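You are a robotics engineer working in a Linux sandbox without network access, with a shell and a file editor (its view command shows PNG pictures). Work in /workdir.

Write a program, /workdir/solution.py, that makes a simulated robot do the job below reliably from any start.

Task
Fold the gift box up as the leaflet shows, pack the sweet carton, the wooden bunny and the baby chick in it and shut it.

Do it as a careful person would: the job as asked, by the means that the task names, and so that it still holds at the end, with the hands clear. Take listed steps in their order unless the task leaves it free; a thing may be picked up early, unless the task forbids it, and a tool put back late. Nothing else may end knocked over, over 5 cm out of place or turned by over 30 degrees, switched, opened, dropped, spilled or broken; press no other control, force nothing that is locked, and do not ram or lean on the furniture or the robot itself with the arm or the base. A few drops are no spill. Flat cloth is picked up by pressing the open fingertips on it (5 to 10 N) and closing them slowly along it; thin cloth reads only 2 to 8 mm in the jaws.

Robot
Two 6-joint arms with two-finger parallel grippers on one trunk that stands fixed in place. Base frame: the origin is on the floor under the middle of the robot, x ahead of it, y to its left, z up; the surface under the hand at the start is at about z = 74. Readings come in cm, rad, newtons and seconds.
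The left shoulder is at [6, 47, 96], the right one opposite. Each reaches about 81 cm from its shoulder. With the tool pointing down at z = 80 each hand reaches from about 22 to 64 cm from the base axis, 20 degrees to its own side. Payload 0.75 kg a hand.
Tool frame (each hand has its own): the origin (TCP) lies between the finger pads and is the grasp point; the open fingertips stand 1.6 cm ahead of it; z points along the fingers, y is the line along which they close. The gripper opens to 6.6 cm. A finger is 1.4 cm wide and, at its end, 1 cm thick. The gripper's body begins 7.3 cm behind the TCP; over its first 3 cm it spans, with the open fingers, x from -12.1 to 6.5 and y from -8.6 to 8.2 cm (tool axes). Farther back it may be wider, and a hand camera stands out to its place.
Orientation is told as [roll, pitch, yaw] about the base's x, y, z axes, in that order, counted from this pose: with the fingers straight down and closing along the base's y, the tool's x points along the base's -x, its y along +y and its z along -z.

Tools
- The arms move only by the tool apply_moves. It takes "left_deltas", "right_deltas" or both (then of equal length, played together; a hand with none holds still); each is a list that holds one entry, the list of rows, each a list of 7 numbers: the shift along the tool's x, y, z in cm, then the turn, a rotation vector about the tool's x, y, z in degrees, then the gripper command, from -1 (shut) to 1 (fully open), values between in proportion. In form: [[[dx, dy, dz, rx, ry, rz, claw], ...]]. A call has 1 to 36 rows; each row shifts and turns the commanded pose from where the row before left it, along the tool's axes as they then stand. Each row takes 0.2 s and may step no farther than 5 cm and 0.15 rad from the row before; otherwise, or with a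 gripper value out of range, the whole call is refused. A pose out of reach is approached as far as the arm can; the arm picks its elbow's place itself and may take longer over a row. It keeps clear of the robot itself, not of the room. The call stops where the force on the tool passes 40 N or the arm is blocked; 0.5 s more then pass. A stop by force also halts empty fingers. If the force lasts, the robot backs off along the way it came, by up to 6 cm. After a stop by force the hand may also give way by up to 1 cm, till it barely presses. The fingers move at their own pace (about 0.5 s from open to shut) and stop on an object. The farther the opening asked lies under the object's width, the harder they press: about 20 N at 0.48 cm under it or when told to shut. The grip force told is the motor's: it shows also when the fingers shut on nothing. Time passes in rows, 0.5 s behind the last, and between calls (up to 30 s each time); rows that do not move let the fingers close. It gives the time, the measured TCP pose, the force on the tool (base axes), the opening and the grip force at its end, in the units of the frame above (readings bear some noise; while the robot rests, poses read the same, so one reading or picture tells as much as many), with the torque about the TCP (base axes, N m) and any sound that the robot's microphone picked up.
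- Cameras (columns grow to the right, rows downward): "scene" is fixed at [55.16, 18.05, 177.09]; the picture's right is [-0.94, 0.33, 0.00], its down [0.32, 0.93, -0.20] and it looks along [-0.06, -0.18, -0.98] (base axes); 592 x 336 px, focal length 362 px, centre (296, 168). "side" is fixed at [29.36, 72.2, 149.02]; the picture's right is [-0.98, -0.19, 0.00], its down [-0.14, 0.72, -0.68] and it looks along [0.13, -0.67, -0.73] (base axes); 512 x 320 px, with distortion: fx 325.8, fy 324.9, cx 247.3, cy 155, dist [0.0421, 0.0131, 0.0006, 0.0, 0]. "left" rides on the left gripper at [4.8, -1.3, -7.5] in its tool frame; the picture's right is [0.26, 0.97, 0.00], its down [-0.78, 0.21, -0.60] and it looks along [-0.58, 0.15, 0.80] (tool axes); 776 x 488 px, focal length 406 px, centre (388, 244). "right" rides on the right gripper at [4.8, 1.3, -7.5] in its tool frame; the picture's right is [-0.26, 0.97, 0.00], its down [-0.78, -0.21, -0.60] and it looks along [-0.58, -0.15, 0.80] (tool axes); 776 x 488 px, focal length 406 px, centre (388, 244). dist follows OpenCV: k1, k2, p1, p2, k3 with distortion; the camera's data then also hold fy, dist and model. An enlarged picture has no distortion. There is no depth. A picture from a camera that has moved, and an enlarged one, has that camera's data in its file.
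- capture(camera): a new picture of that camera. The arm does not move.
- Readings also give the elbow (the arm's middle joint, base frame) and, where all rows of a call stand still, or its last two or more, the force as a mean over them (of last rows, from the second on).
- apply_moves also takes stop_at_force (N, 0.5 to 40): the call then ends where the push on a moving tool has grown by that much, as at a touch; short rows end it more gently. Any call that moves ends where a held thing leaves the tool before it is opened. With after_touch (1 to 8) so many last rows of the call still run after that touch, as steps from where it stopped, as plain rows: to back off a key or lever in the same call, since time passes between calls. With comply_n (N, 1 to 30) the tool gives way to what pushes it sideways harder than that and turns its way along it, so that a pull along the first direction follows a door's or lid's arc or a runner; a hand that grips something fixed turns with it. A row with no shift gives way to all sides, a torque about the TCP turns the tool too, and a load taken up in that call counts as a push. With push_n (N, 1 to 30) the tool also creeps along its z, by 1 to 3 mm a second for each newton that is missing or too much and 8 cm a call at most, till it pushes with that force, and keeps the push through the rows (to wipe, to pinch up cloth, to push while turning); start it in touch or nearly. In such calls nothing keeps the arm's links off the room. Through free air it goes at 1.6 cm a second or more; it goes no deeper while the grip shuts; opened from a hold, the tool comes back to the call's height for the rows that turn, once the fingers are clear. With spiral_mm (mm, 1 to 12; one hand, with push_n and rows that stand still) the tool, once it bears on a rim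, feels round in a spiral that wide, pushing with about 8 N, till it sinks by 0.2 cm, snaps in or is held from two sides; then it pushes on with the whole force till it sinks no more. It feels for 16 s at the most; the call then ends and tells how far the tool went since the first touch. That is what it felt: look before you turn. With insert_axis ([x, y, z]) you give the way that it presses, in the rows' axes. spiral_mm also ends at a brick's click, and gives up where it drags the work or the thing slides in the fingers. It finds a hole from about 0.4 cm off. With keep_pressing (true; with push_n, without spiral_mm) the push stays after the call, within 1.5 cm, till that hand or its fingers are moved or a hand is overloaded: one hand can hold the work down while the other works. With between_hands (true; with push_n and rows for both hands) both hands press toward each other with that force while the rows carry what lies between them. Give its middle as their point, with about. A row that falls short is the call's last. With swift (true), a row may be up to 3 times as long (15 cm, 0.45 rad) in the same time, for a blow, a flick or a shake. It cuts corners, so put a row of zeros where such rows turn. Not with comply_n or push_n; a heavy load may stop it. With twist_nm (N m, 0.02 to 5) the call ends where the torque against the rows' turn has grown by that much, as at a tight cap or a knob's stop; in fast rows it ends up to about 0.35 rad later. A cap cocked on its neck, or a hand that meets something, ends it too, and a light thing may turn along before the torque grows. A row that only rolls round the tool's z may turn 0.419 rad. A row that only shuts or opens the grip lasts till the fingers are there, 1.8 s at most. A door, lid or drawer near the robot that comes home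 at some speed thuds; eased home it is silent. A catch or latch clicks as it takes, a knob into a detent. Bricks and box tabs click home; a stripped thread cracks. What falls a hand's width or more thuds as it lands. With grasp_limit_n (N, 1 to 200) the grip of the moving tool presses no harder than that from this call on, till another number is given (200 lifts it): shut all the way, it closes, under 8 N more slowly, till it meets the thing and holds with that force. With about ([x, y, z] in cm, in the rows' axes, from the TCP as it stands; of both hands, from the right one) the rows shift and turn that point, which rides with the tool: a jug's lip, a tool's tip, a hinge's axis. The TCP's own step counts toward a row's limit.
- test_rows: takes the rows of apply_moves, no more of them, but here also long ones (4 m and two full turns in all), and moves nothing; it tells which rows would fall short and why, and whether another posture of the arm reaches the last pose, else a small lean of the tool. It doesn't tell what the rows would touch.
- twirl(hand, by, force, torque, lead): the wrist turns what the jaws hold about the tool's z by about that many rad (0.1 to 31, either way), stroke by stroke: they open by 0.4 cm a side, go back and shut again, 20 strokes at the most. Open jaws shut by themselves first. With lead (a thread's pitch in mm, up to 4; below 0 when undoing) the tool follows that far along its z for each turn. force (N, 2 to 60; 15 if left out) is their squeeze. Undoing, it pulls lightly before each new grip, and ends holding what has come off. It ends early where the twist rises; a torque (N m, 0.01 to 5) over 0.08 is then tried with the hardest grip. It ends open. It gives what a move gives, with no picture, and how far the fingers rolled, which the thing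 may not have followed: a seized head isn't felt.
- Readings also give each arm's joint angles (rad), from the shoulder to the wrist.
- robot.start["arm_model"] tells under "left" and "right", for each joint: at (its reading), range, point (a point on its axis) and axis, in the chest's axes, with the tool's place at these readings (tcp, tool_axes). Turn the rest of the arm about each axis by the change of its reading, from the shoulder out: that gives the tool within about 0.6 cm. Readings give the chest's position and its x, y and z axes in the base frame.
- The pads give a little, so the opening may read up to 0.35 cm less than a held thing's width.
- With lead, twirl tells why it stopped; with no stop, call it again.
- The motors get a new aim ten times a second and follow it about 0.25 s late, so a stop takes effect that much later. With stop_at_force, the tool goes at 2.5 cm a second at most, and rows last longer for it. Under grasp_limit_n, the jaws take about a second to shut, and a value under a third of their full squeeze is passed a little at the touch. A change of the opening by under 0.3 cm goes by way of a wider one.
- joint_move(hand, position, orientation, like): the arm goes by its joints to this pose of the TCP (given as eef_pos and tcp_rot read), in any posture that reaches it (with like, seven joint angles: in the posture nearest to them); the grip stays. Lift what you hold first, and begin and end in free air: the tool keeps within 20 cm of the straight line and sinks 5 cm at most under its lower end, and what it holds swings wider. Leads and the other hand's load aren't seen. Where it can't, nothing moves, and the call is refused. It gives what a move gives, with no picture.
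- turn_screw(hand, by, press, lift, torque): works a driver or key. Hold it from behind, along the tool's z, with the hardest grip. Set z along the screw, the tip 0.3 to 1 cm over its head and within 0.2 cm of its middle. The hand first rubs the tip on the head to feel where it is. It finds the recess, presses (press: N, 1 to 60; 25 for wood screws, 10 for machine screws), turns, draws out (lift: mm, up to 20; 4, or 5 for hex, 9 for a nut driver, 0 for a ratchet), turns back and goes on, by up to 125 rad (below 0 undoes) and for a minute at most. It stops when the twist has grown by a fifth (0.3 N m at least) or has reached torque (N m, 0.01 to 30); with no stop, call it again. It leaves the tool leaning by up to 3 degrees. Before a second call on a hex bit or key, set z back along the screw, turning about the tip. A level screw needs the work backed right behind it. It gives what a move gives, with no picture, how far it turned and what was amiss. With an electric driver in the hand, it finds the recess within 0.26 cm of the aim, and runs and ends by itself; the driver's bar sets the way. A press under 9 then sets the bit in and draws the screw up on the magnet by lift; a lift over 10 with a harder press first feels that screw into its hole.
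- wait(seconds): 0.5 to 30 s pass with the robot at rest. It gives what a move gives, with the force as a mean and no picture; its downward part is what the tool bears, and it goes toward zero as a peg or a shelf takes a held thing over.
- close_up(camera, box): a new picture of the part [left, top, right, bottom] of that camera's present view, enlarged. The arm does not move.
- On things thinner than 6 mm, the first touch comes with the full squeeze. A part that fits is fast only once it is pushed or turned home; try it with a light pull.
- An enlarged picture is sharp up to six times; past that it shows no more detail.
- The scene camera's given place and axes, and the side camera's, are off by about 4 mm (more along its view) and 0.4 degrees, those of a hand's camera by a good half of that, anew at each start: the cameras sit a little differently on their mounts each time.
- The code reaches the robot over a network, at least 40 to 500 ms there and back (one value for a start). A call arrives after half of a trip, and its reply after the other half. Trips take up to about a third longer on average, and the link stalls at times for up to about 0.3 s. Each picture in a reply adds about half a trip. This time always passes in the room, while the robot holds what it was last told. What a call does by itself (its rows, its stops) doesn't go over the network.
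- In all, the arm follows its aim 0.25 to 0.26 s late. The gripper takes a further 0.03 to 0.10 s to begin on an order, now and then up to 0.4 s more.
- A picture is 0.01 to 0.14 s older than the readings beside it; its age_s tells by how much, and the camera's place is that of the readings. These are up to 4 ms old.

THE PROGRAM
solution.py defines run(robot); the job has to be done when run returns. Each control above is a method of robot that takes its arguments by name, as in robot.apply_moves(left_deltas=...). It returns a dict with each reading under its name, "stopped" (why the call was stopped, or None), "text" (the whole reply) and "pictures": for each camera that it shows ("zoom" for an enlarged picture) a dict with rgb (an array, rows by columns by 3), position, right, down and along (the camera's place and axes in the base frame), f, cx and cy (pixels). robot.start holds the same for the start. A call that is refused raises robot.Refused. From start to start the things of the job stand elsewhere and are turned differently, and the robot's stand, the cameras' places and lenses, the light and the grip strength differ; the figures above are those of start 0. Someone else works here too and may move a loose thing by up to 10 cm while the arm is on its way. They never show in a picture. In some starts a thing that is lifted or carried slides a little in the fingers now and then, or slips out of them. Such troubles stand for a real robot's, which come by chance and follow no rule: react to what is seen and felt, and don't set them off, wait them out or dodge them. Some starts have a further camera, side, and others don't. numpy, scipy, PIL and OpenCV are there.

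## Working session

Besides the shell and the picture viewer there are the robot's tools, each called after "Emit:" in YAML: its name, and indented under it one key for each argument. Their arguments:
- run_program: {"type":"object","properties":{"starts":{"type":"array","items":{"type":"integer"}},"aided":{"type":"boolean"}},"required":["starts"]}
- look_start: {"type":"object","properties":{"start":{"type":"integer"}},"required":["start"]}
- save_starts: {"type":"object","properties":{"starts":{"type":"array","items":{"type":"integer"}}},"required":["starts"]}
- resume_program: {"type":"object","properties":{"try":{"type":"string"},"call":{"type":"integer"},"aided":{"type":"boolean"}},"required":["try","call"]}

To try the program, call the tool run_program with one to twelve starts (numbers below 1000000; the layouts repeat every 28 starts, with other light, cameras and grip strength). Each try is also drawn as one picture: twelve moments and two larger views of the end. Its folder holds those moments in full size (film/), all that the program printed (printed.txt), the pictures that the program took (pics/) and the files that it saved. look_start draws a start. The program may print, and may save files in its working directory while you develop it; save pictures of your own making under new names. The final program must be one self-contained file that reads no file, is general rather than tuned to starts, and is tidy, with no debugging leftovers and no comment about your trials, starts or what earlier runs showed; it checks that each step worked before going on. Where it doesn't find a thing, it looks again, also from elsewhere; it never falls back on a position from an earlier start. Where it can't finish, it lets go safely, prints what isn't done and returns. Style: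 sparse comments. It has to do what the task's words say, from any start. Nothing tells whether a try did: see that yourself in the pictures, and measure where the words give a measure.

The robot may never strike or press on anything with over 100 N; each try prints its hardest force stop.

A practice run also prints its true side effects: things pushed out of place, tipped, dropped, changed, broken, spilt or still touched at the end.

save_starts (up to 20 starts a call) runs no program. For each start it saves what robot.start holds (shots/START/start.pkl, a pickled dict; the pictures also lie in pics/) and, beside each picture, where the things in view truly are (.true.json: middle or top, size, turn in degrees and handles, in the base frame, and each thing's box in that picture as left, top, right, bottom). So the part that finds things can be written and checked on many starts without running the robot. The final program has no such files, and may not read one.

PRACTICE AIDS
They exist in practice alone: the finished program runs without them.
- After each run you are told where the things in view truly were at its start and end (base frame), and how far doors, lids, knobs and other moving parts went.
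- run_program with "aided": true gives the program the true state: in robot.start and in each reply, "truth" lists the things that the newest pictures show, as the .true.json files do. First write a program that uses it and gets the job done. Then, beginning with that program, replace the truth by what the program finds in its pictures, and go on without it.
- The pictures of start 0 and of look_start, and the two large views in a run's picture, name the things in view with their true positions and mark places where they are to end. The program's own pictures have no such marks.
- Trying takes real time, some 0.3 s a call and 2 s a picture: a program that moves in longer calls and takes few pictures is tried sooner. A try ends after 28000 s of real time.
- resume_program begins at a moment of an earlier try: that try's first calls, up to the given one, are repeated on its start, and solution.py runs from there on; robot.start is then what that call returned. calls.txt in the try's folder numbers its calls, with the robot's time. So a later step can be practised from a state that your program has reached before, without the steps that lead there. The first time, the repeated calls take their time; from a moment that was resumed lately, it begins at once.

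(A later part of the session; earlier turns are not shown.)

```bash
cd /workdir && cat m_task.py
```

```text
from m_plan import *

# ---------------------------------------------------------------- folding
PRELOADS = (3.6, 4.4, 3.0)
TUCKING = [(138, 122), (148, 126), (157, 121)]  # the lid's turn from flat and the tuck flap's fold, as the flap goes in behind the front wall
# each gift's way into the box: the tool's lean to the left, which keeps it off the wall, then y and the height over the gift's place
WAYS_IN = {"carton": (18, [(-4.5, 1.5), (-4.9, 0)]), "bunny": (0, [(0.9, 1.5), (0.9, 0.3), (0.3, 0)]), "chick": (-14, [(5.2, 2), (5.4, 0.3), (5.1, 0)])}


def rim_stance(p, inward, edge, tilt, lean, camera):
    """The pose with the lowest corner of the shut fingers' back at p, facing an edge of the card.

    The tool tilts along the edge and leans away from the card; its camera looks along the edge (1) or against it (-1)."""
    R = tool_axes(-Z, cross(camera * edge, -Z))
    R = turn(cross(inward, Z), lean) @ turn(cross(Z, edge), tilt) @ R
    return p - R[:, 1] * np.sign(R[:, 1] @ inward) - 0.7 * R[:, 0] * np.sign(R[:, 0] @ edge), R


def in_tray(points, place):
    return ((points - [*place[:2], 0]) @ turn(Z, place[2]))[..., :2]


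def outside_tray(points, place, half):
    """How far each point lies outside the tray's outline."""
    return (np.abs(in_tray(points, place)) - half).max(-1)


def side_wall(h):
    return tuple(f"{h} {part}" for part in ("outer", "top", "inner", "front ear", "back ear"))


class Folder(Planner):
    def __init__(self, robot):
        super().__init__(robot)
        self.bent = {}

    def pressing(self, kind, g, seeds, spread, force, grip=-1, limit=6.5):
        """Ways to press the blank on the table: a place and a stance."""
        def plan(x, y, *stance):
            R = self.stance(g, *stance)
            return way(self.at(g, x, min(y, limit), CARD) + Z * bear(R, Z, gap_of(grip)), R, grip, -force * Z), ("floor", *side_wall(g)[:3])
        return Hold(kind, plan, seeds, spread, force)

    def on_floor(self, g):
        """Ways to press the floor with both open fingertips, so that the blank can't turn."""
        def plan(x, y, heading, lean):
            R = turn(Z, -SIDE[g] * heading) @ self.stance(g, -lean, 0, 0)
            return way(self.at(g, x, min(y, 6.5), CARD) + Z * bear(R, Z), R, 1, -19 * Z), ("floor", "front", *side_wall(g)[:3])
        if 4 < self.attempt < 9:
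            return Hold("near floor", plan, [(-3, 4, 45, 35), (-3, 2, 20, 30)], (0.7, 2, 8, 6), 19)
        return Hold("floor", plan, [(-1, 2, 55, 35), (-1, 5, 70, 47), (0, 2, 20, 30)], (1.5, 2, 12, 8), 19)

    def on_flap(self, g):
        return self.pressing("flap", g, [(0, 18.5, 0, 17, -90), (0, 18.5, 0, 35, 90)], (0, 0.5, 0, 8, 0), 18, 1, 19.5)

    def on_front(self, g):
        """Ways to pinch the standing front wall."""
        def plan(y, out, camera):
            R = self.stance(g, 0, out, camera)
            return way(self.box.folded({"front": 91}).point([-WIDE - 3.6, SIDE[g] * min(y, 5.5), 0], "front"), R, grip_of(3)), ("front",)
        now, upright = (box.point([-WIDE - 4.8, 0, 0], "front") for box in (self.box, self.box.folded({"front": 91})))
        return Hold("front", plan, [(2.8, 35, -90), (4, 30, 90), (1.4, 33, -90)], (1, 7, 0), 7, pinch=True, entry=now - upright)

    def on_tuck(self, g):
        """Ways to pinch the standing tuck flap."""
        def plan(out, aside, camera):
            c, s = polar(out)
            R = tool_axes(self.box.vector([-c, -SIDE[g] * s, 0], "tuck"), self.box.vector([0, 0, -SIDE[g] * camera], "tuck"))
            return way(self.box.point([TUCK_AT + 2.0, SIDE[g] * aside, 0], "tuck"), R, 0), ("tuck", "lid")
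        return Hold("tuck", plan, [(35, 4, 1), (55, 5, 1), (55, 5, -1)], (12, 0.5, 0), 2, pinch=True)

    def behind(self, g):
        """Ways to set a finger behind the box, so that it can't slide away."""
        def plan(y, height, *stance):
            R, n = self.stance(g, *stance), -self.box.vector(Z, "back")
            return way(self.box.point([WIDE + height, SIDE[g] * y, 0], "back") + n * (0.1 + bear(R, n)), R, -1), ("back", "lid")
        return Hold("behind", plan, [(3, 3.5, 45, 65, camera) for camera in (0, 90, 180)], (1, 0.5, 8, 6, 30), 0)

    def shift_tray(self, h, place):
        """Moves the tray to that place by its rim, gripped near the corner that lies on the blank."""
        now, half = self.tray
        places = np.linspace(now, place, 4)
        card = box_cloud(self.box)[:, :3]
        corner = half * np.sign(in_tray(card[outside_tray(card, now, half).argmin()], now))

        def pose(at, side, along, camera, tilt):
            across = np.eye(3)[round(side)] * np.sign(corner[round(side)])
            rim = np.array([*corner, 0]) - 0.1 * across - along * np.eye(3)[1 - round(side)] * np.sign(corner[1 - round(side)])
            turned = turn(Z, at[2])
            R = turned @ turn(across, tilt) @ tool_axes(-Z, camera * across)
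            return turned @ rim + [*at[:2], TABLE + 0.5 + bear(R, Z)], R

        def plan(*option):
            return [(way(*pose(at, *option), grip_of(2.4)), self.box, ("tray", *NAMES)) for at in (now, place)]

        def act(*option):
            path = [pose(at, *option) for at in places]
            self.travel(h, path[0][0] + 4 * Z, path[0][1], grip_of(2.4))
            self.settle(h)
            self.move(h, way(*path[0], speed=4), way(), way(grip=-1), *[way()] * 4)
            if self.arms[h].gap > 1.2:
                raise Failed("the tray's rim is not in the fingers")
            self.move(h, *[way(p + 0.4 * Z, R, speed=3) for p, R in path], way(*path[-1]), way(), *[way(grip=grip_of(2.4))] * 3, way(path[-1][0] + 5 * Z, speed=6))
            return {}
        return Step(h, plan, [(side, 3, camera, 0) for side in (0, 1) for camera in (1, -1)], (0, 0.7, 0, 8), act)

    def catch_edge(self, h, p, R, inward, more=0.0):
        """Sets the shut fingertips on the table and slides them to p, against an edge. Gives how far from p it was felt, and the force on it."""
        arm, preload = self.arms[h], PRELOADS[(self.attempt - 1) % len(PRELOADS)] + more
        self.travel(h, p - 0.8 * inward + Z, R, -1)
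        self.settle(h)
        self.move(h, way(p - 0.8 * inward, speed=3), way(push=-4 * Z), way(push=-9 * Z))
        level, down = p + (arm.pose[0] - p) * Z, 2.5
        self.move(h, way(level - 0.8 * inward, push=-3 * Z), way(level, push=preload * inward - 4 * Z, speed=2), *[way(push=preload * inward - f * Z) for f in (3, down)])
        for _ in range(5):
            stuck, hovering = (arm.pose[0] - p) @ inward < -0.4, arm.pose[0][2] > level[2] + 0.06
            if not (stuck or hovering):
                break
            down += 3 if hovering else -1.2  # rubber that sticks on the table slides once it presses less
            self.move(h, way(push=preload * inward - down * Z))
        error = level - p + np.interp((arm.pose[0] - p) @ inward, (-1.1, -0.4, 0, 0.6), (-0.7, 0, 0, 0.6)) * inward
        self.move(h, way(p + error, push=preload * inward - max(down - 1, 1.5) * Z))
        return error, preload

    def pry(self, h, pose, inward, more, stages):
        """Lifts an edge by the fingers' friction, while the holding hand twists against their push so that the blank can't turn.

        A stage is the angles that pose(angle) goes through and the seconds that the crease is then given to set."""
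        holder = self.arms[OTHER[h]]
        error, preload = self.catch_edge(h, *pose(0), inward, more)
        holder.twist = -0.7 * cross(pose(0)[0] - holder.pose[0], preload * inward)[2] / 100
        self.move(OTHER[h], way(push=holder.push))
        for angles, seconds in stages:
            self.move(h, *[way(pose(a)[0] + error, pose(a)[1], push=preload * inward, speed=12) for a in angles])
            if seconds:
                self.wait(seconds)
        holder.twist = 0.0
        self.move(h, way(), way(self.arms[h].goal[0] - 2.5 * inward))
        self.move(OTHER[h], way(push=holder.push))

    def lift_back(self, h):
        """Raises back wall, lid and tuck flap as one, by the flap's side edge."""
        inward, ahead = self.along(h, 0, -1, 0), self.box.vector(X)

        def pose(a, tilt):
            c, s = polar(a)
            ce, se = polar(a + min(a / 4, 3))
            R = turn(self.box.vector([ce, 0, se]), -SIDE[h] * np.interp(a, (0, 2, 10, 20, 36), (-4, 9, 14, 16, 35))) @ self.stance(h, -tilt, 0, 0)
            return self.at(h, WIDE + 17.7 * c, 7.84, 17.7 * s) - R[:, 1] * np.sign(R[:, 1] @ inward) + 0.7 * R[:, 0] * np.sign(R[:, 0] @ ahead), R

        def plan(tilt):
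            return [(way(*pose(a, tilt), -1), self.box.folded({"back": b, "lid": b / 4}), ("tuck", "lid")) for a, b in ((0, 0), (3, 2), (20, 17), (44, 38))]

        def act(tilt):
            stages = [((0.5, 1.2, 2, 3), 0), ((6, 10, 15), 0), ((20, 25, 30), 3), ((35, 40, 44), 5), ((40, 35, 30), 0)]
            self.pry(h, lambda a: pose(a, tilt), inward, 0.6 * (self.box["back"] < 3), stages)
            return {"back": 12, "lid": 0}
        return Step(h, plan, [(14,)], (4,), act, self.on_floor(OTHER[h]))

    def bend_back(self, h, angle):
        """Hooks the shut fingers behind the tuck flap and bends the back wall over."""
        now = self.box["back"]
        start = max(now - 14, 5)
        deep, rest = 7.84 - min(2.84, 17.8 * np.radians(now - start) * 0.8), max(0.6 * angle - 14, start)

        def pose(a, y, *option):
            c, s = polar(a)
            stance = (np.interp(a, (start, angle), ends) for ends in zip(option[:3], option[3:]))
            return self.at(h, WIDE + 17.8 * c + 0.9 * s, y, 17.8 * s - 0.9 * c), self.stance(h, *stance)

        def plan(*option):
            return [(way(*pose(start, y, *option), -1), self.box, touched) for y, touched in ((10.5, ()), (deep, ("tuck", "lid")))] + \
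                   [(way(*pose(a + 6, 5, *option), -1), self.box.folded({"back": a, "lid": 9}), ("tuck", "lid")) for a in np.linspace(now + 10, angle, 5)]

        def act(*option):
            self.travel(h, *pose(start, 10.5, *option), -1)
            self.move(h, way(*pose(start, deep, *option), speed=8), *[way(*pose(a, 5, *option), speed=12) for a in np.linspace(start, angle + 6, 14)[1:]])
            self.wait(8 if angle > 100 else 5)
            self.bent["back"] = angle
            self.move(h, *[way(*pose(a, 5, *option), speed=12) for a in np.linspace(angle, rest, 8)], way(*pose(rest, 11, *option)))
            return {"back": 0.58 * angle, "lid": 5}
        if now < 40:
            return Step(h, plan, [(0, 48, 90, 0, 48, 90)], (8, 2, 15, 8, 6, 20), act, self.on_flap(OTHER[h]))
        return Step(h, plan, [(0, 40, 60, 0, 20, 30), (0, 40, 0, 0, 25, 0)], (8, 4, 25, 8, 8, 25), act, self.on_flap(OTHER[h]))

    def carry(self, h, place):
        """Moves the box by its standing tuck flap."""
        boxes = [self.box.placed(at) for at in np.linspace(self.box.state[:3], place, 7)]

        def pose(box, out, aside, back=0.0):
            c, s = polar(out)
            R = tool_axes(box.vector([-c, -SIDE[h] * s, 0], "tuck"), box.vector([0, 0, -SIDE[h]], "tuck"))
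            return box.point([TUCK_AT + 1.0, SIDE[h] * aside, 0], "tuck") - back * R[:, 2], R

        def plan(*option):
            raised = [(p + 3 * Z, R) for p, R in (pose(box, *option) for box in boxes[::6])]
            return [(way(*pose(box, *option), 0), box, ("tuck", "lid")) for box in boxes[::3]] + \
                   [(way(*at, 0), box, ("tuck", "lid")) for box, up in zip(boxes[::6], raised) for at in (up, pose(box, *option, 7))]

        def act(*option):
            path = [pose(box, *option) for box in boxes]
            self.travel(h, *pose(self.box, *option, 7), 1)
            self.confirm()
            self.move(h, way(*path[0], speed=8), way(grip=-1), way(), way(), way())
            self.carrying = True
            self.move(h, *[way(p + 3 * Z, R, speed=6) for p, R in path], way(), way())
            self.carrying, self.box = False, boxes[-1]
            self.move(h, way(*path[-1], speed=4), way(), way(grip=1), way(), way(), way(*pose(self.box, *option, 7), speed=8))
            return {}
        return Step(h, plan, [(30, 4), (55, 5)], (12, 0.5), act)

    def lift_front(self, h):
        """Raises the front wall by its edge."""
        forward, edge = self.box.vector(X), self.along(h, 0, 1, 0)

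        def pose(a, aside, tilt, camera):
            c, s = polar(a)
            r = np.interp(a, (30, 62), (5.98, 4.8))
            return rim_stance(self.at(h, -WIDE - r * c - 0.1 * s, aside, r * s), forward, edge, tilt, np.interp(a, (0, 6, 17), (-4, 10, 16)), camera)

        def plan(*option):
            return [(way(*pose(a, *option), -1), self.box.folded({"front": a}), ("front",)) for a in (0, 6, 17, 50, 95)]

        def act(*option):
            def arc(*angles):
                error, preload = self.catch_edge(h, *pose(0, *option), forward)
                self.move(h, *[way(pose(a, *option)[0] + error, pose(a, *option)[1], push=np.interp(a, (45, 72), (preload, 0)) * forward, speed=8) for a in angles])
            # a first short lift leaves the edge off the table, where the fingers get a safe hold of it
            arc(2, 4, 6, 11, 17, 24)
            self.wait(2)
            self.move(h, way(), way(pose(0, *option)[0] - 0.8 * forward + 1.5 * Z, pose(0, *option)[1]))
            arc(2, 4, 6, 11, 17, 25, *np.linspace(33, 100, 11))
            self.wait(5)
            self.move(h, way(self.at(h, -9, option[0], 5.2), speed=8), way(self.at(h, -9.5, option[0], 7)))
            return {"front": 50}
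        hold = self.pressing("far floor", OTHER[h], [(2, 3, -22, 30, 182)], (0.7, 0.5, 7, 7, 20), 18)
        return Step(h, plan, [(3.5, 11, 1), (3.5, 11, -1)], (0.4, 3, 0), act, hold)

    def bend(self, h, name, spot, angle, seeds, spread, hold):
        """Pushes a panel over at a spot on its back and keeps it there a while, so that it springs back to stand square."""
        now = self.box[name]

        def pose(a, *option):
            R = self.stance(h, *(np.interp(a, (45, 148), ends) for ends in zip(option[:3], option[-3:])))
            box = self.box.folded({name: a})
            n = -box.vector(Z, name)
            overhang = 1.2 * np.clip(R[:, 2] @ n, 0, 0.6)  # the panel's free edge then rides on the finger's flank
            return box.point([spot[0], SIDE[h] * spot[1], 0], name) + n * (0.1 + overhang + bear(R, n)), R

        def plan(*option):
            return [(way(*pose(now - 22, *option), -1), self.box, ())] + [(way(*pose(a, *option), -1), self.box.folded({name: a}), (name,)) for a in np.linspace(now, angle, 7)]

        def act(*option):
            self.travel(h, *pose(now - 22, *option), -1)
            self.move(h, *[way(*pose(a, *option), speed=6) for a in np.linspace(now - 22, angle, 18)[1:]])
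            self.wait(8)
            self.bent[name] = angle
            self.move(h, *[way(*pose(a, *option), speed=8) for a in np.linspace(angle, 67, 7)[1:]])
            return {name: 0.59 * angle}
        return Step(h, plan, seeds, spread, act, hold)
< truncated lines 261-346 >
...0, over + 28), (24, max(over + 28, 54)), (44, 63), (66, 68), (89, 80), (62, 62), (40, 36))]

        def entry(x, tilt, late):
            R, out = self.leaning(h, 28, tilt, 0)
            edges = [self.rolled(h, 0, over + a).point([x, SIDE[h] * 21.4, 0], f"{h} inner") for a in (0, 10, 22)]
            floor = TABLE + 0.15 + bear(R, Z) - out[2]
            tips = [edge + R[:, 2] * min(edge[2] - floor, 1.6 + more) / -R[2, 2] + out + 0.3 * inward for edge, more in zip(edges, (0, deeper / 2, deeper))]
            return [way(tips[0] - 1.8 * inward, R, -1)] + [way(tip, speed=4) for tip in tips]

        def course(x, tilt, late):
            return [way(*self.on_side(h, box, lean, reach, x, np.interp(box[f"{h} outer"], (0, 90), (tilt, late))), speed=6)
                    for box, lean, reach in zip(boxes, (28, 26, 22, 20, 20, 20, 22), np.r_[3.6 - deeper, 3 - deeper, 2.8 - deeper / 2, [2.6] * 4])]

        def plan(*option):
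            return [(point, box, side_wall(h)) for point, box in zip(entry(*option)[:1] + course(*option), [self.box] + boxes)]

        def act(*option):
            self.travel(h, *entry(*option)[0][:3])
            self.move(h, *entry(*option), *course(*option)[:5], *[way()] * 15)
            self.move(h, *course(*option)[5:])
            return {f"{h} outer": 48, f"{h} top": 10, f"{h} inner": 28}
        return Step(h, plan, [(0, 0, 28)], (0.4, 5, 4), act, self.on_front(OTHER[h]))

    def crease_side(self, h):
        """Pushes a raised side wall against the ears and presses the narrow strip on its top flat."""
        arm, inward = self.arms[h], self.along(h, 0, -1, 0)
        outer, top, inner = (self.box[name] for name in side_wall(h)[:3])
        boxes = [self.box.folded(dict(zip(side_wall(h), folds))) for folds in [(a, top, inner) for a in np.linspace(outer, 91, 4)] + [(90, 20, 70)]]

        def path(x, tilt, late, camera):
            poses = [self.on_side(h, box, lean, 0.4, x, np.interp(box[f"{h} outer"], (50, 90), (tilt, late)), camera) for box, lean in zip(boxes, (16, 14, 11, 8, 0))]
            return [(poses[0][0] - 2 * inward, *poses[0][1:])] + poses

        def plan(*option):
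            return [(way(*pose), box, side_wall(h)) for pose, box in zip(path(*option), [self.box] + boxes)]

        def act(*option):
            poses = path(*option)
            self.travel(h, *poses[0])
            self.settle(h)
            self.move(h, *[way(*pose, speed=4) for pose in poses[1:-1]])
            self.move(h, way(*poses[-1], push=inward - 2 * Z, speed=2), way(push=2 * inward - 8 * Z), way(push=3 * inward - 14 * Z))
            start = arm.pose[0]
            for force in (6, 8, 10, 11):
                self.press(h, force * inward - 23 * Z)
                if arm.pose[0][2] < start[2] - 0.3 or (arm.pose[0] - start) @ inward > 1:
                    break
            self.wait(3)
            self.move(h, way(push=2 * inward - 8 * Z), way(), way(poses[-1][0] - 1.5 * inward + 1.5 * Z, speed=4), way(poses[-1][0] - 5 * inward + 4 * Z))
            return {f"{h} outer": 50, f"{h} top": 45, f"{h} inner": 45}
        return Step(h, plan, [(0, 15, 22, 180), (0.8, 16, 38, 0)], (0.4, 6, 3, 0), act, self.on_front(OTHER[h]))

    def roll_side(self, h):
        """Takes a creased side wall between the fingers, rolls it over the ears and draws its tabs into their slots."""
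        arm, inward, outer, over = self.arms[h], self.along(h, 0, -1, 0), self.box[f"{h} outer"], self.box.over(h)
        steep = over < 82  # the inner wall then stands so high that the leading finger has to push it down first
        boxes = [self.rolled(h, *a) for a in [*zip(np.linspace(outer, 90, 3), (over, over + 8, 110) if steep else [110] * 3)] + [(90, a) for a in (122, 143, 162, 180)]]

        def path(x, first, tilt, late):
            first = max(first, 22)
            wide = np.interp(first, (22, 42), (5.2, 3))
            # the tool's lean, its opening and its depth below the ridge
            course = [(first, wide, 0.9), (first / 2 + 9, wide / 2 + 1.5, 0.9), (17, 3, 0.9), (8, 2.6, 1.3), (2, 2.2, 2), (0, 1.5, 2.5), (0, 0.7, 2.5)]
            poses = []
            for box, (lean, gap, deep) in zip(boxes, course):
                slant = np.interp(lean, (4, 22), (late, tilt))
                R, out = self.leaning(h, lean, slant, 180)
                aside = 0.1 + deep * np.tan(np.radians(max(lean + box[f"{h} outer"] - 90, 0))) - gap / 2
                p = box.point([x, SIDE[h] * TOP_AT, 0], f"{h} outer") - deep * self.along(h, 0, *polar(90 - lean)) + aside * out
                if steep and len(poses) < 2:
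                    p = self.on_side(h, box, lean, 2.8, x, slant, 180)[0] + gap / 2 * out
                poses.append((p, R, grip_of(gap)))
            return [(poses[0][0] - 2 * inward + 2.5 * Z, *poses[0][1:])] + poses

        def plan(*option):
            return [(way(*pose), box, side_wall(h)) for pose, box in zip(path(*option), [self.box] + boxes)]

        def act(*option):
            poses = path(*option)
            p, R, _ = poses[-1]
            self.travel(h, *poses[0])
            self.settle(h)
            self.move(h, *[way(*pose, speed=4) for pose in poses[1:4]])
            for pose in poses[4:-1]:
                self.move(h, way(*pose, speed=2), way())
                if arm.pose[0][2] > pose[0][2] + 1.3:
                    raise Failed("the side wall does not go between the fingers")
            for lift in (0.3, 0.7, 1.2):
                self.move(h, way(p + lift * Z, R, -1, speed=1), *[way()] * 5, grasp_limit_n=10)
                if arm.gap < 0.8:
                    break
            if 0.3 < arm.gap < 1.3:
                self.move(h, way(), way(), way(p - 0.9 * Z, push=-6 * Z, speed=2), way(push=-6 * Z), grasp_limit_n=3)
            self.move(h, way(grip=grip_of(2.5), push=-3 * Z), way(), way(p - 4.5 * R[:, 2], speed=8), grasp_limit_n=200)
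            return {f"{h} outer": 90, f"{h} top": 88, f"{h} inner": 92}
        seeds = [(-0.6, 26, 6, 18), (0.8, 30, 40, 26)]
        return Step(h, plan, seeds[:1] if h == "left" and self.attempt % 3 else seeds, (0.3, 3, 6, 4), act, self.on_front(OTHER[h]))

    def click_side(self, h):
        """Presses a rolled wall down till its tabs click."""
        def pose(x, *stance):
            R = self.stance(h, *stance)
            return self.at(h, x, 8.85, HIGH + 0.3) + Z * bear(R, Z), R

        def plan(*option):
            return [(way(*pose(*option), -1), self.box, side_wall(h)[:3])]

        def act(*option):
            p, R = pose(*option)
            self.travel(h, p + 1.5 * Z, R, -1)
            self.move(h, way(p, speed=3), way(push=-6 * Z), way(push=-14 * Z), *[way(push=-23 * Z)] * 3)
            self.move(h, way(), way(p + 3 * Z, speed=8))
            return {f"{h} outer": 90, f"{h} top": 90, f"{h} inner": 90}
        return Step(h, plan, [(0, -14, 4, 180), (0, -33, 4, 0)], (0.3, 6, 2, 8), act, self.on_front(OTHER[h]))

    def pack(self, h, gift):
        arm, wide, (lean, way_in) = self.arms[h], grip_of(gift.width + 1.5), WAYS_IN[gift.name]

        def poses(ahead, out, flip, pick_ahead, pick_out):
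            R = turn(Z, gift.heading + flip - self.box.state[2]) @ self.stance(h, ahead + pick_ahead, out + pick_out, 180)
            S = self.stance(h, ahead, out + SIDE[h] * lean, 180)
            height, x = 0.25 + bear(R, Z, gift.width + 1.5), 0.5 - 0.6 * polar(flip)[0] * (gift.name == "bunny")
            course = [self.box.point([x, y, 0.1 + max(height, 0.15 + bear(S, Z, gift.width)) + up]) for y, up in way_in]
            return gift.foot + height * Z, R, [course[0] + 7 * self.box.vector([0, *polar(90 - lean)])] + course, S

        def plan(*option):
            p, R, course, S = poses(*option)
            return [(way(p + up * Z, R, wide), self.box, ("tray",)) for up in (0, 8)] + [None] + \
                   [(way(goal, S, grip_of(gift.width)), self.box, ("floor",)) for goal in (course[0], course[1], course[-1])]

        def set_down(R, course):
            self.travel(h, course[0], R, load=gift.width)
            self.settle(h)
            for aside in (0, 0.7, -0.6):
                shift = self.box.vector(aside * Y)
                self.move(h, way(course[1] + shift, speed=8))
                if abs(arm.gap - gift.width) < 1.3 and arm.pose[0][2] < course[1][2] + 0.9:
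                    self.move(h, *[way(p + shift, speed=3) for p in course[2:-1]], way(course[-1] + shift / 2, speed=3), way())
                    if arm.pose[0][2] < course[-1][2] + (0.7 if self.attempt < 3 else 1.6):
                        break
                self.move(h, way(arm.pose[0] + 0.8 * Z, speed=5))
            else:
                raise Failed(f"the {gift.name} did not get down")
            self.carrying = False
            self.move(h, way(grip=grip_of(arm.gap + 0.85)), way(), way(), way(arm.goal[0] - 2.5 * R[:, 2], speed=3), way(course[0], speed=8), grasp_limit_n=200)

        def act(*option):
            p, R, course, S = poses(*option)
            self.travel(h, p + 5.5 * Z, R, wide)
            self.settle(h)
            self.confirm()
            p = p + self.aim(h, gift)
            self.move(h, way(p + 4 * Z, speed=6), way(p), way(), way(grip=-1), *[way()] * 5, grasp_limit_n=14)
            if abs(arm.gap - gift.width) > 1.3:
                raise Failed(f"the {gift.name} is not in the fingers")
            self.carrying = True
            self.stowed.discard(gift.name)
            try:
                self.move(h, way(p + 8 * Z, speed=10))
                set_down(S, course)
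            except Failed:
                if self.carrying and arm.gap > 1.5:
                    self.back_out(h)
                    set_down(R, [p + 8 * Z, p + 1.5 * Z, p])
                raise
            self.stowed.add(gift.name)
            self.note({gift.name: Gift(gift.name, [*course[-1][:2], TABLE + CARD], self.box.state[2] - option[2])})
            return {}
        seeds = [(-18, 0, flip, 0, 0) for flip in (0, 180) + (90, 270) * (gift.name == "chick")]
        return Step(h, plan, seeds, (2, 0.7, 0, 2.5, 0.7 if gift.name == "chick" else 1.6), act)

    def fold_tuck(self, h, angle):
        """Pinches the tuck flap from the side and turns it about its crease."""
        now, left = self.box["tuck"], self.box.folded({"tuck": 0.6 * angle})

        def bent(a):
            return self.box.folded({"tuck": a, "lid": self.box["lid"] + min((a - now) / 2, 9)})

        def pose(box, slant, camera, back=0.0):
            c, s = polar(slant)
            R = tool_axes(box.vector([-s, -SIDE[h] * c, 0], "tuck"), box.vector([0, 0, camera], "tuck"))
            return box.point([TUCK_AT + 2.8, SIDE[h] * 5.8, 0], "tuck") - back * R[:, 2], R

        def plan(*option):
            boxes = [bent(a) for a in np.linspace(now, angle, 5)]
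            return [(way(*pose(self.box, *option, 5), 0), self.box, ("tuck",))] + [(way(*pose(box, *option), -0.9), box, ("tuck", f"{h} wing")) for box in boxes]

        def act(*option):
            self.travel(h, *pose(self.box, *option, 5), 0.3)
            self.move(h, way(*pose(self.box, *option), speed=6), *[way(grip=-1)] * 4)
            self.move(h, *[way(*pose(bent(a), *option), speed=5) for a in np.linspace(now, angle, 12)[1:]])
            self.wait(7)
            self.move(h, way(*pose(bent(0.8 * angle), *option), speed=5), way(*pose(left, *option)), *[way(grip=-0.4)] * 3, way(*pose(left, *option, 6), speed=8))
            return {"tuck": 0.59 * angle}
        return Step(h, plan, [(17, 1), (17, -1)], (10, 0), act, self.behind(OTHER[h]))

    def bend_tuck(self, h):
        """Bends the tuck flap of a half-shut lid further in, by pushing its free edge toward the hinge."""
        back = self.box["back"]
        boxes = [self.box.folded({"lid": a - back, "tuck": t}) for a, t in np.linspace((back + self.box["lid"], self.box["tuck"]), (130, 132), 7)]

        def path(y, out, late, camera):
            poses = []
            for box, ahead in zip(boxes, np.linspace(-2, late, 7)):
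                R = self.stance(h, ahead, out, camera)
                poses.append((box.point([27.26, SIDE[h] * y, 0], "tuck") + 1.2 * R[:, 2] - box.vector(X) * bear(R, box.vector(X)), R, -1))
            return [(poses[0][0] - self.box.vector(2 * X), *poses[0][1:])] + poses

        def plan(*option):
            return [(way(*pose), box, ("tuck", "lid")) for pose, box in zip(path(*option), [self.box] + boxes)]

        def act(*option):
            poses = path(*option)
            self.travel(h, *poses[0])
            self.move(h, *[way(*pose, speed=4) for pose in poses[1:]])
            self.wait(7)
            self.move(h, *[way(*pose, speed=5) for pose in poses[-2::-1]])
            return {"lid": 140 - back, "tuck": 72}
        return Step(h, plan, [(1, 20, -18, 90), (1, 20, -18, -90)], (1, 8, 3, 0), act, self.behind(OTHER[h]))

    def shut_lid(self, h):
        """Brings the lid down with a finger on the tuck flap, which it bends in, and then with the other one on the lid."""
        back, tuck, total = self.box["back"], self.box["tuck"], self.box["back"] + self.box["lid"]
        course = [(total, tuck - 25), (total, tuck)] + [(total + 14, tuck + 16)] * bool(total < 125) + [(122, 102)] * bool(total < 104)
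        course = (course + TUCKING) * bool(total < 157)
        boxes, ends = ([self.box.folded({"lid": a - back, "tuck": t}) for a, t in part] for part in (course, ((167, 100), (180, 90))))

        def path(y, out, first, last, camera):
            def axes(a):
                R = self.stance(h, np.interp(a, (100, 150), (first, last)), out, camera)
                return R, R[:, 1] * np.sign(R[:, 1] @ self.box.vector(X))
            poses = []
            for box, (a, _) in zip(boxes, course):
                (R, rear), n = axes(a), -box.vector(Z, "tuck")
                p = box.point([TUCK_AT + 2.7, SIDE[h] * y, 0], "tuck") + n * (0.1 + 0.7 * abs(R[:, 0] @ n) + max(n @ rear, 0))
                poses.append((p + 2.25 * rear, R, grip_of(4.5)))
            R, rear = axes(180)
            lid = [(box.point([TUCK_AT - 4.2, SIDE[h] * y, 0], "lid") + Z * (0.1 + 0.7 * abs(R[2, 0])) - 3.2 * rear, R, grip_of(6.4)) for box in ends]
            return (poses or [(lid[0][0] + 4 * Z, *lid[0][1:])]) + lid

        def plan(*option):
            return [(way(*pose), box, ("tuck", "lid")) for pose, box in zip(path(*option), [self.box] + boxes[1:] + ends)]

        def act(*option):
            poses = path(*option)
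            self.travel(h, *poses[0])
            for pose in poses[1:]:
                self.move(h, way(*pose, speed=4))
            self.move(h, way(push=-6 * Z))
            if self.arms[h].pose[0][2] < poses[-1][0][2] + 0.6:
                self.wait(10)
            self.move(h, way(poses[-1][0] + 5 * Z, speed=5))
            return {"lid": 178 - back, "tuck": 90}
        return Step(h, plan, [(0, 25, 0, -12, 90), (0, 25, 0, -12, -90)], (1, 8, 8, 4, 0), act, self.behind(OTHER[h]))
```

```bash
cd /workdir && cat dev.py && sed -n 258,348p m_task.py
```

```text
import pickle, time, copy, traceback, os
os.environ['OMP_NUM_THREADS']=os.environ['OPENBLAS_NUM_THREADS']='1'
from m_job import *
cv2.setNumThreads(1)
np.set_printoptions(precision=1,suppress=True,linewidth=200)
SEEN=set();T0=time.time();LIMIT=[1e12];PROBE=[];WEAK=[];TK=list(TUCKING)
START=int(os.getcwd().split('start')[-1]) if 'start' in os.getcwd() else -1
class Spy:
    def __init__(s,robot,n=0):
        s.r=robot;s.start=robot.start;s.Refused=robot.Refused;s.n=n;s.truth={};s.fresh=set();s.t=0;s.last={}
        s.take(robot.start)
    def take(s,r):
        s.t=r.get('time_s',s.t)
        for t in r.get('truth') or []: s.truth[t['name']]=t;s.fresh.add(t['name'])
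    def __getattr__(s,k):
        if k.startswith('__'): raise AttributeError(k)
        def f(**a):
            s.n+=1
            r=getattr(s.r,k)(**a); s.take(r)
            return r
        return f
def log(*a,f='log.txt',**k):
    with open(f,'a') as o: print(*a,file=o,**k)
def vlog(*a,**k): log(*a,f='verbose.txt',**k)
def both(*a,**k): log(*a,**k);vlog(*a,**k)
def tkey(n): return 'gift box '+{'front':'front wall','back':'back wall','tuck':'tuck flap'}.get(n,n.replace('outer','outer wall').replace('inner','inner wall').replace('top','wall top').replace('wing','lid wing'))
def abbr(n): return ''.join(w[0] for w in n.split()).upper()+('' if ' ' in n else n[1])
def to_cal(M,p):
    a,b,(dy,)=M.frame;return turn(Z,dy)@(np.array(p,float)-[*a,0])+[*b,0]
def true_box(M):
    T=M.robot.truth;b=T['gift box']
    return Box([*to_cal(M,b['centre'])[:2],b['yaw']+90+M.frame[2][0]]+[T[tkey(n)]['now'] if tkey(n) in T else M.box[n] for n in NAMES[1:]])
def short(M,state=None,key='a'):
    T=M.robot.truth;last=M.robot.last.setdefault(key,{});out=[]
    if state is None:
        if 'gift box' not in T: return ''
        state=true_box(M).state;b=T['gift box'];ex=[b['centre'][2],b['tilt']]
    else: ex=[74.1,0]
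    for n,v in zip(NAMES[1:],state[3:]):
        if abs(v-last.get(n,0))>1.5: last[n]=v;out.append(abbr(n)+f'{v:.0f}')
    v=np.r_[state[:3],ex]
    if np.abs((v-last.get('box',0))/[.25,.25,1.5,.25,1.5]).max()>1: last['box']=v;out.append('box(%.1f %.1f %.0f'%tuple(v[:3])+(' z%.1f t%.0f)'%tuple(v[3:]) if v[3]>74.25 or v[4]>1 else ')'))
    for k in('sweet carton','wooden bunny','baby chick'):
        if k in T and key=='v':
            t=T[k];v=np.r_[to_cal(M,t['centre']),t['yaw'],t['tilt']]
            if k in last and np.abs((v-last[k])/[.3,.3,.3,5,5]).max()>1:
                out.append(k.split()[1]+'(%.1f %.1f %.1f %.0f t%.0f)'%(*Box(state).local(v[:3]),v[3]-state[2],v[4]));last[k]=v
            last.setdefault(k,v)
    return ' '.join(out)
def pack_view(v): return dict(png=cv2.imencode('.png',v.picture['rgb'])[1],f=v.f,cx=v.centre[0],cy=v.centre[1],pose=(v.p,v.R))
def unpack_view(d):
    p=dict(d,rgb=cv2.imdecode(d['png'],1));v=View(p,d['gains'] if 'gains' in d else balance(p),d['pose']);v.rgb=p['rgb'];return v
class Dev(Job):
    aided=False
    frame=((0,0),(0,0),(0,))
    def ckpt(s):
        s.vs=None;rb,rp=s.robot,s.reply;s.robot=s.reply=None;lens=s.lens;s.lens=copy.copy(lens)
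        s.lens.__dict__={k:v for k,v in lens.__dict__.items() if k in('f','centre','size','p','R')}
        pickle.dump((s,rb.n,rb.truth),open(f'ck_{rb.n}.pkl','wb'));s.robot,s.reply=rb,rp
    def move(s,h,*p,**a):
        try: super().move(h,*p,**a)
        finally:
            arm=s.arms[h];heard=' '.join(l for l in s.reply.get('text','').split('\n') if 'heard' in l)[:80]
            vlog('  ',s.robot.n,h[0],'%.1f %.1f %.2f'%tuple(s.box.local(arm.pose[0])+[0,0,.1]),'e %.1f %.1f %.1f'%tuple(s.box.R[0].T@(arm.pose[0]-arm.goal[0])),'f %.0f %.0f %.0f'%tuple(arm.force),'g%.1f'%arm.gap,short(s,key='v'),heard)
    def call(s,name,**a):
        r=super().call(name,**a)
        if 'out of reach' in r.get('text',''): both(' [SHORT',s.robot.n,[l[:300] for l in r['text'].split('\n') if 'out of reach' in l],']',end='')
        for l in r.get('text','').split('\n'):
            k=re.sub(r'[-\d., ]+','',l)[:60]
            if k not in SEEN: SEEN.add(k);log(s.robot.n,l[:300],f='lines.txt')
        if r.get('stopped'): both(' [STOP',s.robot.n,r['stopped'][:70]+']',end='')
        return r
    def travel(s,h,*p,**a):
        super().travel(h,*p,**a)
        if s.box and (t:=short(s,key='v')): vlog('  ',s.robot.n,h[0],'travel',t)
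    def choose(s,work,hold=None,**k):
        r=super().choose(work,hold,**k);vlog('   chose',work.h,'%.1f'%r[0],r[1],r[2]);log(' %s%s%.1f'%(work.h[0],'+'*bool(hold),r[0]),end='');return r
    def next_step(s):
        if time.time()>LIMIT[0] or (PROBE and s.box['back']>30): raise Stuck('real time is up')
        s.ckpt();n=s.robot.n;todo=super().next_step()
        if todo: both('\n%d %ds cpu%d %dm'%(n,s.robot.t,time.process_time(),(time.time()-T0)/60),todo[0]+':',end='');vlog()
        return todo
    def perform(s,*a):
        try: return super().perform(*a)
        except Failed as e: both(' FAILED',e,end='');raise
    def record(s,views,prior,folds,kind,seen=None):
        R=s.robot
        if s.aided:
            for y,h in((12,'left'),(-12,'right')):
                if kind=='look' and any(tkey(n) not in R.fresh for n in NAMES[1:] if (h in n or ' ' not in n) and not('ear' in n and s.box.over(h)>150)): s.around(s.box.point([0,y,3]),6)
        rec=dict(kind=kind,prior=prior,folds=folds,state=true_box(s).state if s.aided else None,fresh=set(R.fresh),truth=copy.deepcopy(R.truth),held=s.held and s.held[:2],
            arms={h:(*a.pose,a.grip,a.q+a.offset) for h,a in s.arms.items()},views=[dict(pack_view(v),gains=s.gains['scene' if v.size[0]==s.lens.size[0] else min(HANDS,key=lambda h:np.linalg.norm(s.arms[h].camera()[0]-v.p))]) for v in views],locked=dict(s.locked),seen=seen,tries=dict(s.tries))
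        pickle.dump(rec,open(f'look_{R.n:04d}.pkl','wb'))
    def lift_side(s,h):
        if START in WEAK and s.attempt==1 and h=='left': s.attempt=3
        return super().lift_side(h)
    def aim(s,h,gift):
        d=super().aim(h,gift);log(' aim',d,end='');return d
def figs(s):
    b=Box(s);return np.r_[s[:3],b['front'],b['back'],b['back']+b['lid'],b['tuck'],[v for h in HANDS for v in(b[h+' front ear'],b[h+' back ear'],b[h+' wing'],b[h+' outer'],b.over(h))]]
FN='x y yaw Fr Ba Tot Tu LFE LBE LW LO LV RFE RBE RW RO RV'.split()
FP=[[]]*3+[['front'],['back'],['back','lid'],['tuck']]+[[h+' '+p for p in ps] for h in HANDS for ps in(['front ear'],['back ear'],['wing'],['outer'],['top','inner'])]
TOL=np.array([.3,.3,2,6,5,5,8]+[9,9,8,6,9]*2)
class Aided(Dev):
    aided=True
    kind='look'
    def views(s,*a):
        s.robot.fresh=set();s.vs=super().views(*a);return s.vs
    def see(s,folds):
        box,q=super().see(folds);s.record(s.vs,s.box.state,folds,s.kind,(box.state,q));s.vs=None
        t=true_box(s).state
        bad=['%s %.1f/%.1f'%(n,a,b) for n,a,b,tol,ps in zip(FN,figs(box.state),figs(t),TOL,FP) if abs(a-b)>tol and all(tkey(p) in s.robot.fresh for p in ps)]
        if s.kind=='look': both(' ->',short(s,box.state),end='')
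        if q<.7 or bad and s.kind=='look': both(' !q%.2f@%d'%(q,s.robot.n),*bad,'tilt%.0f'%s.robot.truth['gift box']['tilt'] if s.robot.truth['gift box']['tilt']>2 else '',end='')
        vlog();return box,q
    def confirm(s):
        s.kind='confirm'
        try: super().confirm()
        finally: s.kind='look'
    def find_gifts(s):
        n=s.robot.n;super().find_gifts()
        if s.frame[0][0]: both(' {%d pics'%(s.robot.n-n),*['%s(%.1f %.1f|%.1f %.1f t%.0f)'%(k[:2],*s.box.local(g.foot)[:2],*s.box.local(to_cal(s,T['centre']))[:2],T['tilt']) for k,g in s.gifts.items() for T in [t for n_,t in s.robot.truth.items() if n_.endswith(k) and 'goal' not in n_][:1] if s.inside(g) or np.linalg.norm((to_cal(s,T['centre'])-g.foot)[:2])>1.3],'}',end='')
    def calibrate(s):
        super().calibrate();t=true_box(s)
        s.frame=(t.state[:2],s.box.state[:2],(s.box.state[2]-t.state[2],))
        log('cal',s.box.state[:3],t.state[:3],list(s.gifts),end='')
def go(robot,cls,resume=None,then=None):
    if resume:
        M,n,T=pickle.load(open('/workdir/runs/'+resume,'rb'));M.__class__=cls;M.robot=Spy(robot,n);M.reply=robot.start;M.robot.truth={**T,**M.robot.truth}
    else: M=cls(Spy(robot))
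    try:
        if not resume: M.calibrate()
        if then: then(M)
        else: M.work()
        both('\nDONE')
    except Exception as e:
        both('\nEND',e if isinstance(e,(Failed,Stuck)) else traceback.format_exc()[-1200:])
        try: M.give_up();both(M.left_to_do())
        except Exception: both(traceback.format_exc()[-900:])
    M.ckpt();both(M.robot.n,'%ds cpu%d'%(M.robot.t,time.process_time()))
            self.move(h, *[way(*pose(a, *option), speed=8) for a in np.linspace(angle, 67, 7)[1:]])
            return {name: 0.59 * angle}
        return Step(h, plan, seeds, spread, act, hold)

    def bend_front(self, h, angle):
        return self.bend(h, "front", (-WIDE - 4.8, 2.2), angle, [(-22, 12, 90)], (6, 8, 20), self.on_flap(OTHER[h]))

    def fold_ear(self, h, wall, angle):
        x, seeds = (8.3, [(3, 45, 82, -24, 59, 70)]) if wall == "back" else (-8.3, [(-15, 8, 135, -7, 9, 185), (-18, 38, 40, -12, 62, 76)])
        return self.bend(h, f"{h} {wall} ear", (x, EAR_AT + 3.9), angle, seeds, (10, 10, 30) * 2, self.on_front(OTHER[h]))

    def fold_wing(self, h, angle):
        seeds = [(4, 68, 150, -50, 69, 182), (5, 60, 85, -45, 59, -80)]
        return self.bend(h, f"{h} wing", (16.8, WING_AT + 4.1), angle, seeds, (10, 8, 30) * 2, self.on_tuck(OTHER[h]))

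    def square_back(self, h):
        """Pulls the back wall upright by its ear."""
        name = f"{h} back ear"
        boxes = [self.box.folded({"back": a, name: 90}) for a in (self.box["back"], 90)]

        def pose(box, tilt, camera, back=0):
            R = self.stance(h, 90 - box["back"] - tilt, 0, camera)
            return box.point([8.4, SIDE[h] * (EAR_AT + 3.6), 0], name) - back * R[:, 2], R

        def plan(*option):
            return [(way(*pose(box, *option), grip_of(2)), box, (name, f"{h} front ear")) for box in boxes]

        def act(*option):
            self.travel(h, *pose(boxes[0], *option, 5), grip_of(3))
            self.move(h, way(*pose(boxes[0], *option), speed=6), *[way(grip=-1)] * 4)
            self.move(h, way(*pose(boxes[1], *option), push=-4 * Z, speed=2), *[way(push=-4 * Z)] * 15)
            self.move(h, way(), *[way(grip=grip_of(3))] * 3, way(*pose(boxes[1], *option, 5), speed=8))
            return {"back": 85, name: 90}
        return Step(h, plan, [(45, 0), (38, 180)], (6, 0), act, self.on_front(OTHER[h]))

    def rolled(self, h, outer, over):
        top = min(0.7 * over, 90)
        return self.box.folded({f"{h} outer": outer, f"{h} top": top, f"{h} inner": over - top})

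    def lift_side(self, h):
        """Bends a side flap's free end up by its edge, which it catches on the table or while the other hand lifts the box a little."""
        inward, edge, g = self.along(h, 0, -1, 0), -self.box.vector(X), OTHER[h]
        first, lead = ((-4, 0), (-8, 0.25), (-1, 0.1), (-6, 0.4))[self.attempt // 2 % 4]

        def pose(a, x, tilt):
            c, s = polar(a)
            return rim_stance(self.at(h, x, 15.4 + 5.98 * c, 5.98 * s), inward, edge, np.interp(a, (2, 20), (7, tilt)), np.interp(a, (0, 9, 33), (first, 10, 25)), -1)

        def plan(*option):
            return [(way(*pose(a, *option), -1), self.rolled(h, 0, a), (f"{h} inner",)) for a in (0, 20, 33, 62)]

        def catch_in_air(p, R):
            (q, S), push = self.arms[g].goal, self.arms[g].push
            self.travel(h, p + R[:, 2] - 1.6 * inward, R, -1)
            self.settle(h)
            self.move(g, way(q + 1.4 * Z, turn(cross(Z, inward), 2) @ S, speed=3), way())
            self.move(h, way(p + R[:, 2] + 0.2 * inward, push=1.5 * inward, speed=3), way())
            self.move(g, way(q, S, speed=3), way(push=push))
            return 0.8 * R[:, 2]

        def act(*option):
            if self.attempt > 2 and self.attempt % 2:
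                error, preload, angles = catch_in_air(*pose(19, *option)), 3.6, (19, 33, 48, 62, 76)
            else:
                (error, preload), angles = self.catch_edge(h, *pose(0, *option), inward), (2, 5, 9, 19, 33, 48, 62)
            self.move(h, *[way(pose(a, *option)[0] + error + np.interp(a, (0, 14), (lead, 0.4)) * inward, pose(a, *option)[1], push=-preload * self.along(h, 0, *polar(a)), speed=8)
                           for a in angles])
            self.wait(4)
            self.move(h, way(*pose(45, *option), speed=8), way(pose(30, *option)[0] - 3 * inward))
            return {f"{h} top": 5, f"{h} inner": 23}
        return Step(h, plan, [(0, 0)], (0.4, 5), act, self.on_front(g))

    def leaning(self, h, lean, tilt, camera):
        """Tool axes that close across a side wall, and the way out of the box along their closing line."""
        inward = self.along(h, 0, -1, 0)
        R = turn(cross(inward, Z), lean) @ self.stance(h, -tilt, 0, camera)
        return R, -R[:, 1] * np.sign(R[:, 1] @ inward)

    def on_side(self, h, box, lean, reach, x, tilt, camera=0):
        """The pose with the shut fingers on the back of a side's inner wall, that far from its crease."""
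        R, out = self.leaning(h, lean, tilt, camera)
        n = -box.vector(Z, f"{h} inner")
        under = (5.8 - reach) * np.tan(np.radians(np.clip(90 - lean - box[f"{h} outer"] - box.over(h), 0, 35)))
        return box.point([x, SIDE[h] * (INNER_AT + reach), 0], f"{h} inner") + n * (0.1 + under + bear(R, n, -1)) + 0.5 * out, R, -1

    def raise_side(self, h):
        """Gets under a side wall's lifted end and pushes the wall up against the ears."""
        inward, over, deeper = self.along(h, 0, -1, 0), self.box.over(h), 0.5 if self.attempt % 2 else 1.1
        boxes = [self.rolled(h, *a) for a in ((10, over + 28), (24, max(over + 28, 54)), (44, 63), (66, 68), (89, 80), (62, 62), (40, 36))]

        def entry(x, tilt, late):
```

```bash
cd /workdir && cat m_core.py && (timeout 100 python3 fake.py 1 2>&1 | tail -50)
```

```text
import math
import re
from collections import Counter
from contextlib import suppress
from functools import cache, lru_cache

import cv2
import numpy as np
from scipy.ndimage import map_coordinates
from scipy.optimize import least_squares
from scipy.spatial.transform import Rotation

TABLE = 74.0
HANDS = ("left", "right")
TIP = 1.6  # fingertips ahead of the TCP
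X, Y, Z = np.eye(3)
DOWN = np.diag([-1.0, 1.0, -1.0])
JOINTS = [0, 1, 3, 4, 5, 6]
LAG = np.array([4.8, 2.8, 8.8, 3.6, 2.3, 5.6]) / 1000  # joint friction, as the angle by which a joint trails
LAG_LOADED = np.array([0.0, 1.4, 0.0, 0.0, 0.0, 0.0]) / 1000  # this and the next two: rad for each N m
GIVE = np.array([12.0, 3.5, 5.0, 40.0, 9.0, 40.0]) / 1000
SAG = np.array([0.0, 2.9, 2.0, 10.0, 8.0, 0.0]) / 1000


class Failed(Exception):
    """A step went wrong and may be tried again."""


class Stuck(Exception):
    """The job can't be finished."""


def unit(v):
    v = np.asarray(v, float)
    return v / np.linalg.norm(v, axis=-1, keepdims=True)


def rot(v):
    return cv2.Rodrigues(np.asarray(v, float))[0]


def turn(axis, degrees):
    return rot(np.asarray(axis, float) * np.radians(degrees))


def rotvec(R):
    return Rotation.from_matrix(R).as_rotvec()


def from_rpy(rpy):
    return Rotation.from_euler("xyz", rpy).as_matrix() @ DOWN


def cross(a, b):
    return np.array([a[1] * b[2] - a[2] * b[1], a[2] * b[0] - a[0] * b[2], a[0] * b[1] - a[1] * b[0]])


def tool_axes(along, closing):
    z = along / math.hypot(*along)
    x = cross(closing, z)
    x = x / math.hypot(*x)
    return np.array([x, cross(z, x), z]).T


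class Arm:
    """Kinematics of one arm. True poses are those of the fingertips, with the joints' offsets added."""

    def __init__(self, name, start):
        m = start["arm_model"][name]
        chest = np.array([0.0, 0.0, round(start["chest position"][2], 1)])
        self.name = name
        self.at = np.array(m["at"])[JOINTS]
        self.points = np.array(m["point"])[JOINTS] + chest
        self.axes = unit(np.array(m["axis"])[JOINTS])
        self.limits = np.array(m["range"])[JOINTS]
        self.R = Rotation.from_matrix(np.array(m["tool_axes"]).T).as_matrix()
        self.tip = np.array(m["tcp"]) + chest + TIP * self.R[:, 2]
        self.offset, self.shy = np.zeros(6), 0.0
        self.measure()
        self.grip = 1.0
        self.read(start)
        self.reset()
        self.sent, self.lessons = (self.raw[0] + [0.15, 0.05, 0.9], DOWN), 0
        cam = start["pictures"][name]
        axes = self.raw[1].T @ np.column_stack([cam["right"], cam["down"], cam["along"]])
        self.told_mount = np.array([4.8, -1.3 if name == "left" else 1.3, -7.5 - TIP]), Rotation.from_matrix(axes).as_matrix()
        self.mount = self.told_mount

    def measure(self):
        tip, _, P, A = self.chain(np.zeros(6))
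        self.shoulder, self.sense = P[1], np.sign(A[0, 2])
        self.upper, self.fore, self.hand = (np.linalg.norm(v) for v in (P[2] - P[1], P[4] - P[2], tip - P[4]))
        self.crook = math.atan2(*(P[2] - P[1])[::2])

    def read(self, r):
        n = self.name
        R = from_rpy(r[n + "_tcp_rot"])
        self.raw = (np.array(r[n + "_eef_pos"]) + TIP * R[:, 2], R)
        self.q = self.ik(*self.raw, np.array(r[n + "_joint angles"])[JOINTS])[0]
        self.gap = r[n + "_finger_gap"]
        self.force = np.array(r[n + "_force"])

    def reset(self):
        self.sent = self.raw
        self.lead = np.zeros(6)
        self.q_goal = self.q.copy()
        self.push, self.twist = np.zeros(3), 0.0

    def learn(self):
        """Corrects the reckoning of the commanded pose by where a move through free air has left the arm."""
        self.lessons += 1
        miss = self.pose[0] - self.goal[0]
        if np.linalg.norm(miss) > 0.9:
            self.sent = self.fk(self.q + self.lead - self.slack(self.q, np.zeros(3))[1])
        else:
            self.sent = (self.sent[0] + np.clip(miss, -0.5, 0.5) * max(1 / (self.lessons + 1), 0.15), self.sent[1])

    def slack(self, q, force):
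        """How far each joint trails its command, and how far it gives way under the arm's weight, that force and the hand's twist."""
        p, _, P, A = self.chain(q)
        masses = np.array([(P[1] + P[2]) / 2, (P[2] + P[4]) / 2, 0.6 * P[4] + 0.4 * p])
        borne = np.array([7.8, 6.9, 8.8]) * (np.arange(6)[:, None] <= [1, 2, 4])
        lever = borne @ masses - borne.sum(1)[:, None] * P
        weight = (lever[:, 0] * A[:, 1] - lever[:, 1] * A[:, 0]) / 100
        return LAG + LAG_LOADED * np.abs(weight), SAG * weight - GIVE * (np.cross(A, p - P) @ force / 100 + self.twist * A[:, 2])

    def chain(self, q):
        R, t, P, A = np.eye(3), np.zeros(3), np.empty((6, 3)), np.empty((6, 3))
        for i in range(6):
            P[i], A[i] = R @ self.points[i] + t, R @ self.axes[i]
            R = R @ rot(self.axes[i] * (q[i] - self.at[i]))
            t = P[i] - R @ self.points[i]
        return R @ self.tip + t, R @ self.R, P, A

    def fk(self, q):
        return self.chain(q)[:2]

    def ik(self, p, R, q):
        q = np.array(q, float)
        for _ in range(25):
            p0, R0, P, A = self.chain(q)
            e = np.r_[p - p0, 20 * cv2.Rodrigues(R @ R0.T)[0].ravel()]
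            if np.abs(e).max() < 2e-3:
                break
            J = np.vstack([np.cross(A, p0 - P).T, 20 * A.T])
            d = J.T @ np.linalg.solve(J @ J.T + 0.05 * np.eye(6), e)
            q = np.clip(q + d * min(1.0, 0.4 / np.abs(d).max()), *self.limits.T)
        return q, np.abs(e).max()

    def posture(self, p, R):
        """Joint angles for this pose with the elbow up and the wrist bent down, how far it is out of reach, and the elbow."""
        x, y, z = p - self.hand * R[:, 2] - self.shoulder
        r, heading, a, b = math.hypot(x, y), math.atan2(y, x), self.upper, self.fore
        bend = math.acos(min(max((r * r + z * z - a * a - b * b) / (2 * a * b), -1), 1))
        rise = math.atan2(r, z) - math.atan2(b * math.sin(bend), a + b * math.cos(bend))
        ch, sh, c, s = math.cos(heading), math.sin(heading), math.cos(rise + bend), math.sin(rise + bend)
        W = np.array([[ch * c, sh * c, -s], [-sh, ch, 0], [ch * s, sh * s, c]]) @ R
        q = np.array([self.sense * heading, rise - self.crook, bend + self.crook, self.sense * math.atan2(W[1, 2], W[0, 2]),
                      math.acos(min(W[2, 2], 1)), self.sense * math.atan2(W[2, 1], -W[2, 0])])
        elbow = self.shoulder + a * np.array([ch * math.sin(rise), sh * math.sin(rise), math.cos(rise)])
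        return q, max(math.hypot(r, z) - a - b, 0), elbow

    @property
    def pose(self):
        return self.fk(self.q + self.offset)

    @property
    def goal(self):
        return self.fk(self.q_goal + self.offset)

    def camera(self, q=None):
        p, R = self.fk((self.q if q is None else q) + self.offset)
        return p + R @ self.mount[0], R @ self.mount[1]
1 [ 32.3  12.7 -12. ]
   raise the back wall l-0.0[H |-0.0lwing|||||] r-0.1[H |-0.1rwing L1|||||] l-0.0[ |-0.0lwing|||||] 
   done sim 1098 cpu 40
```

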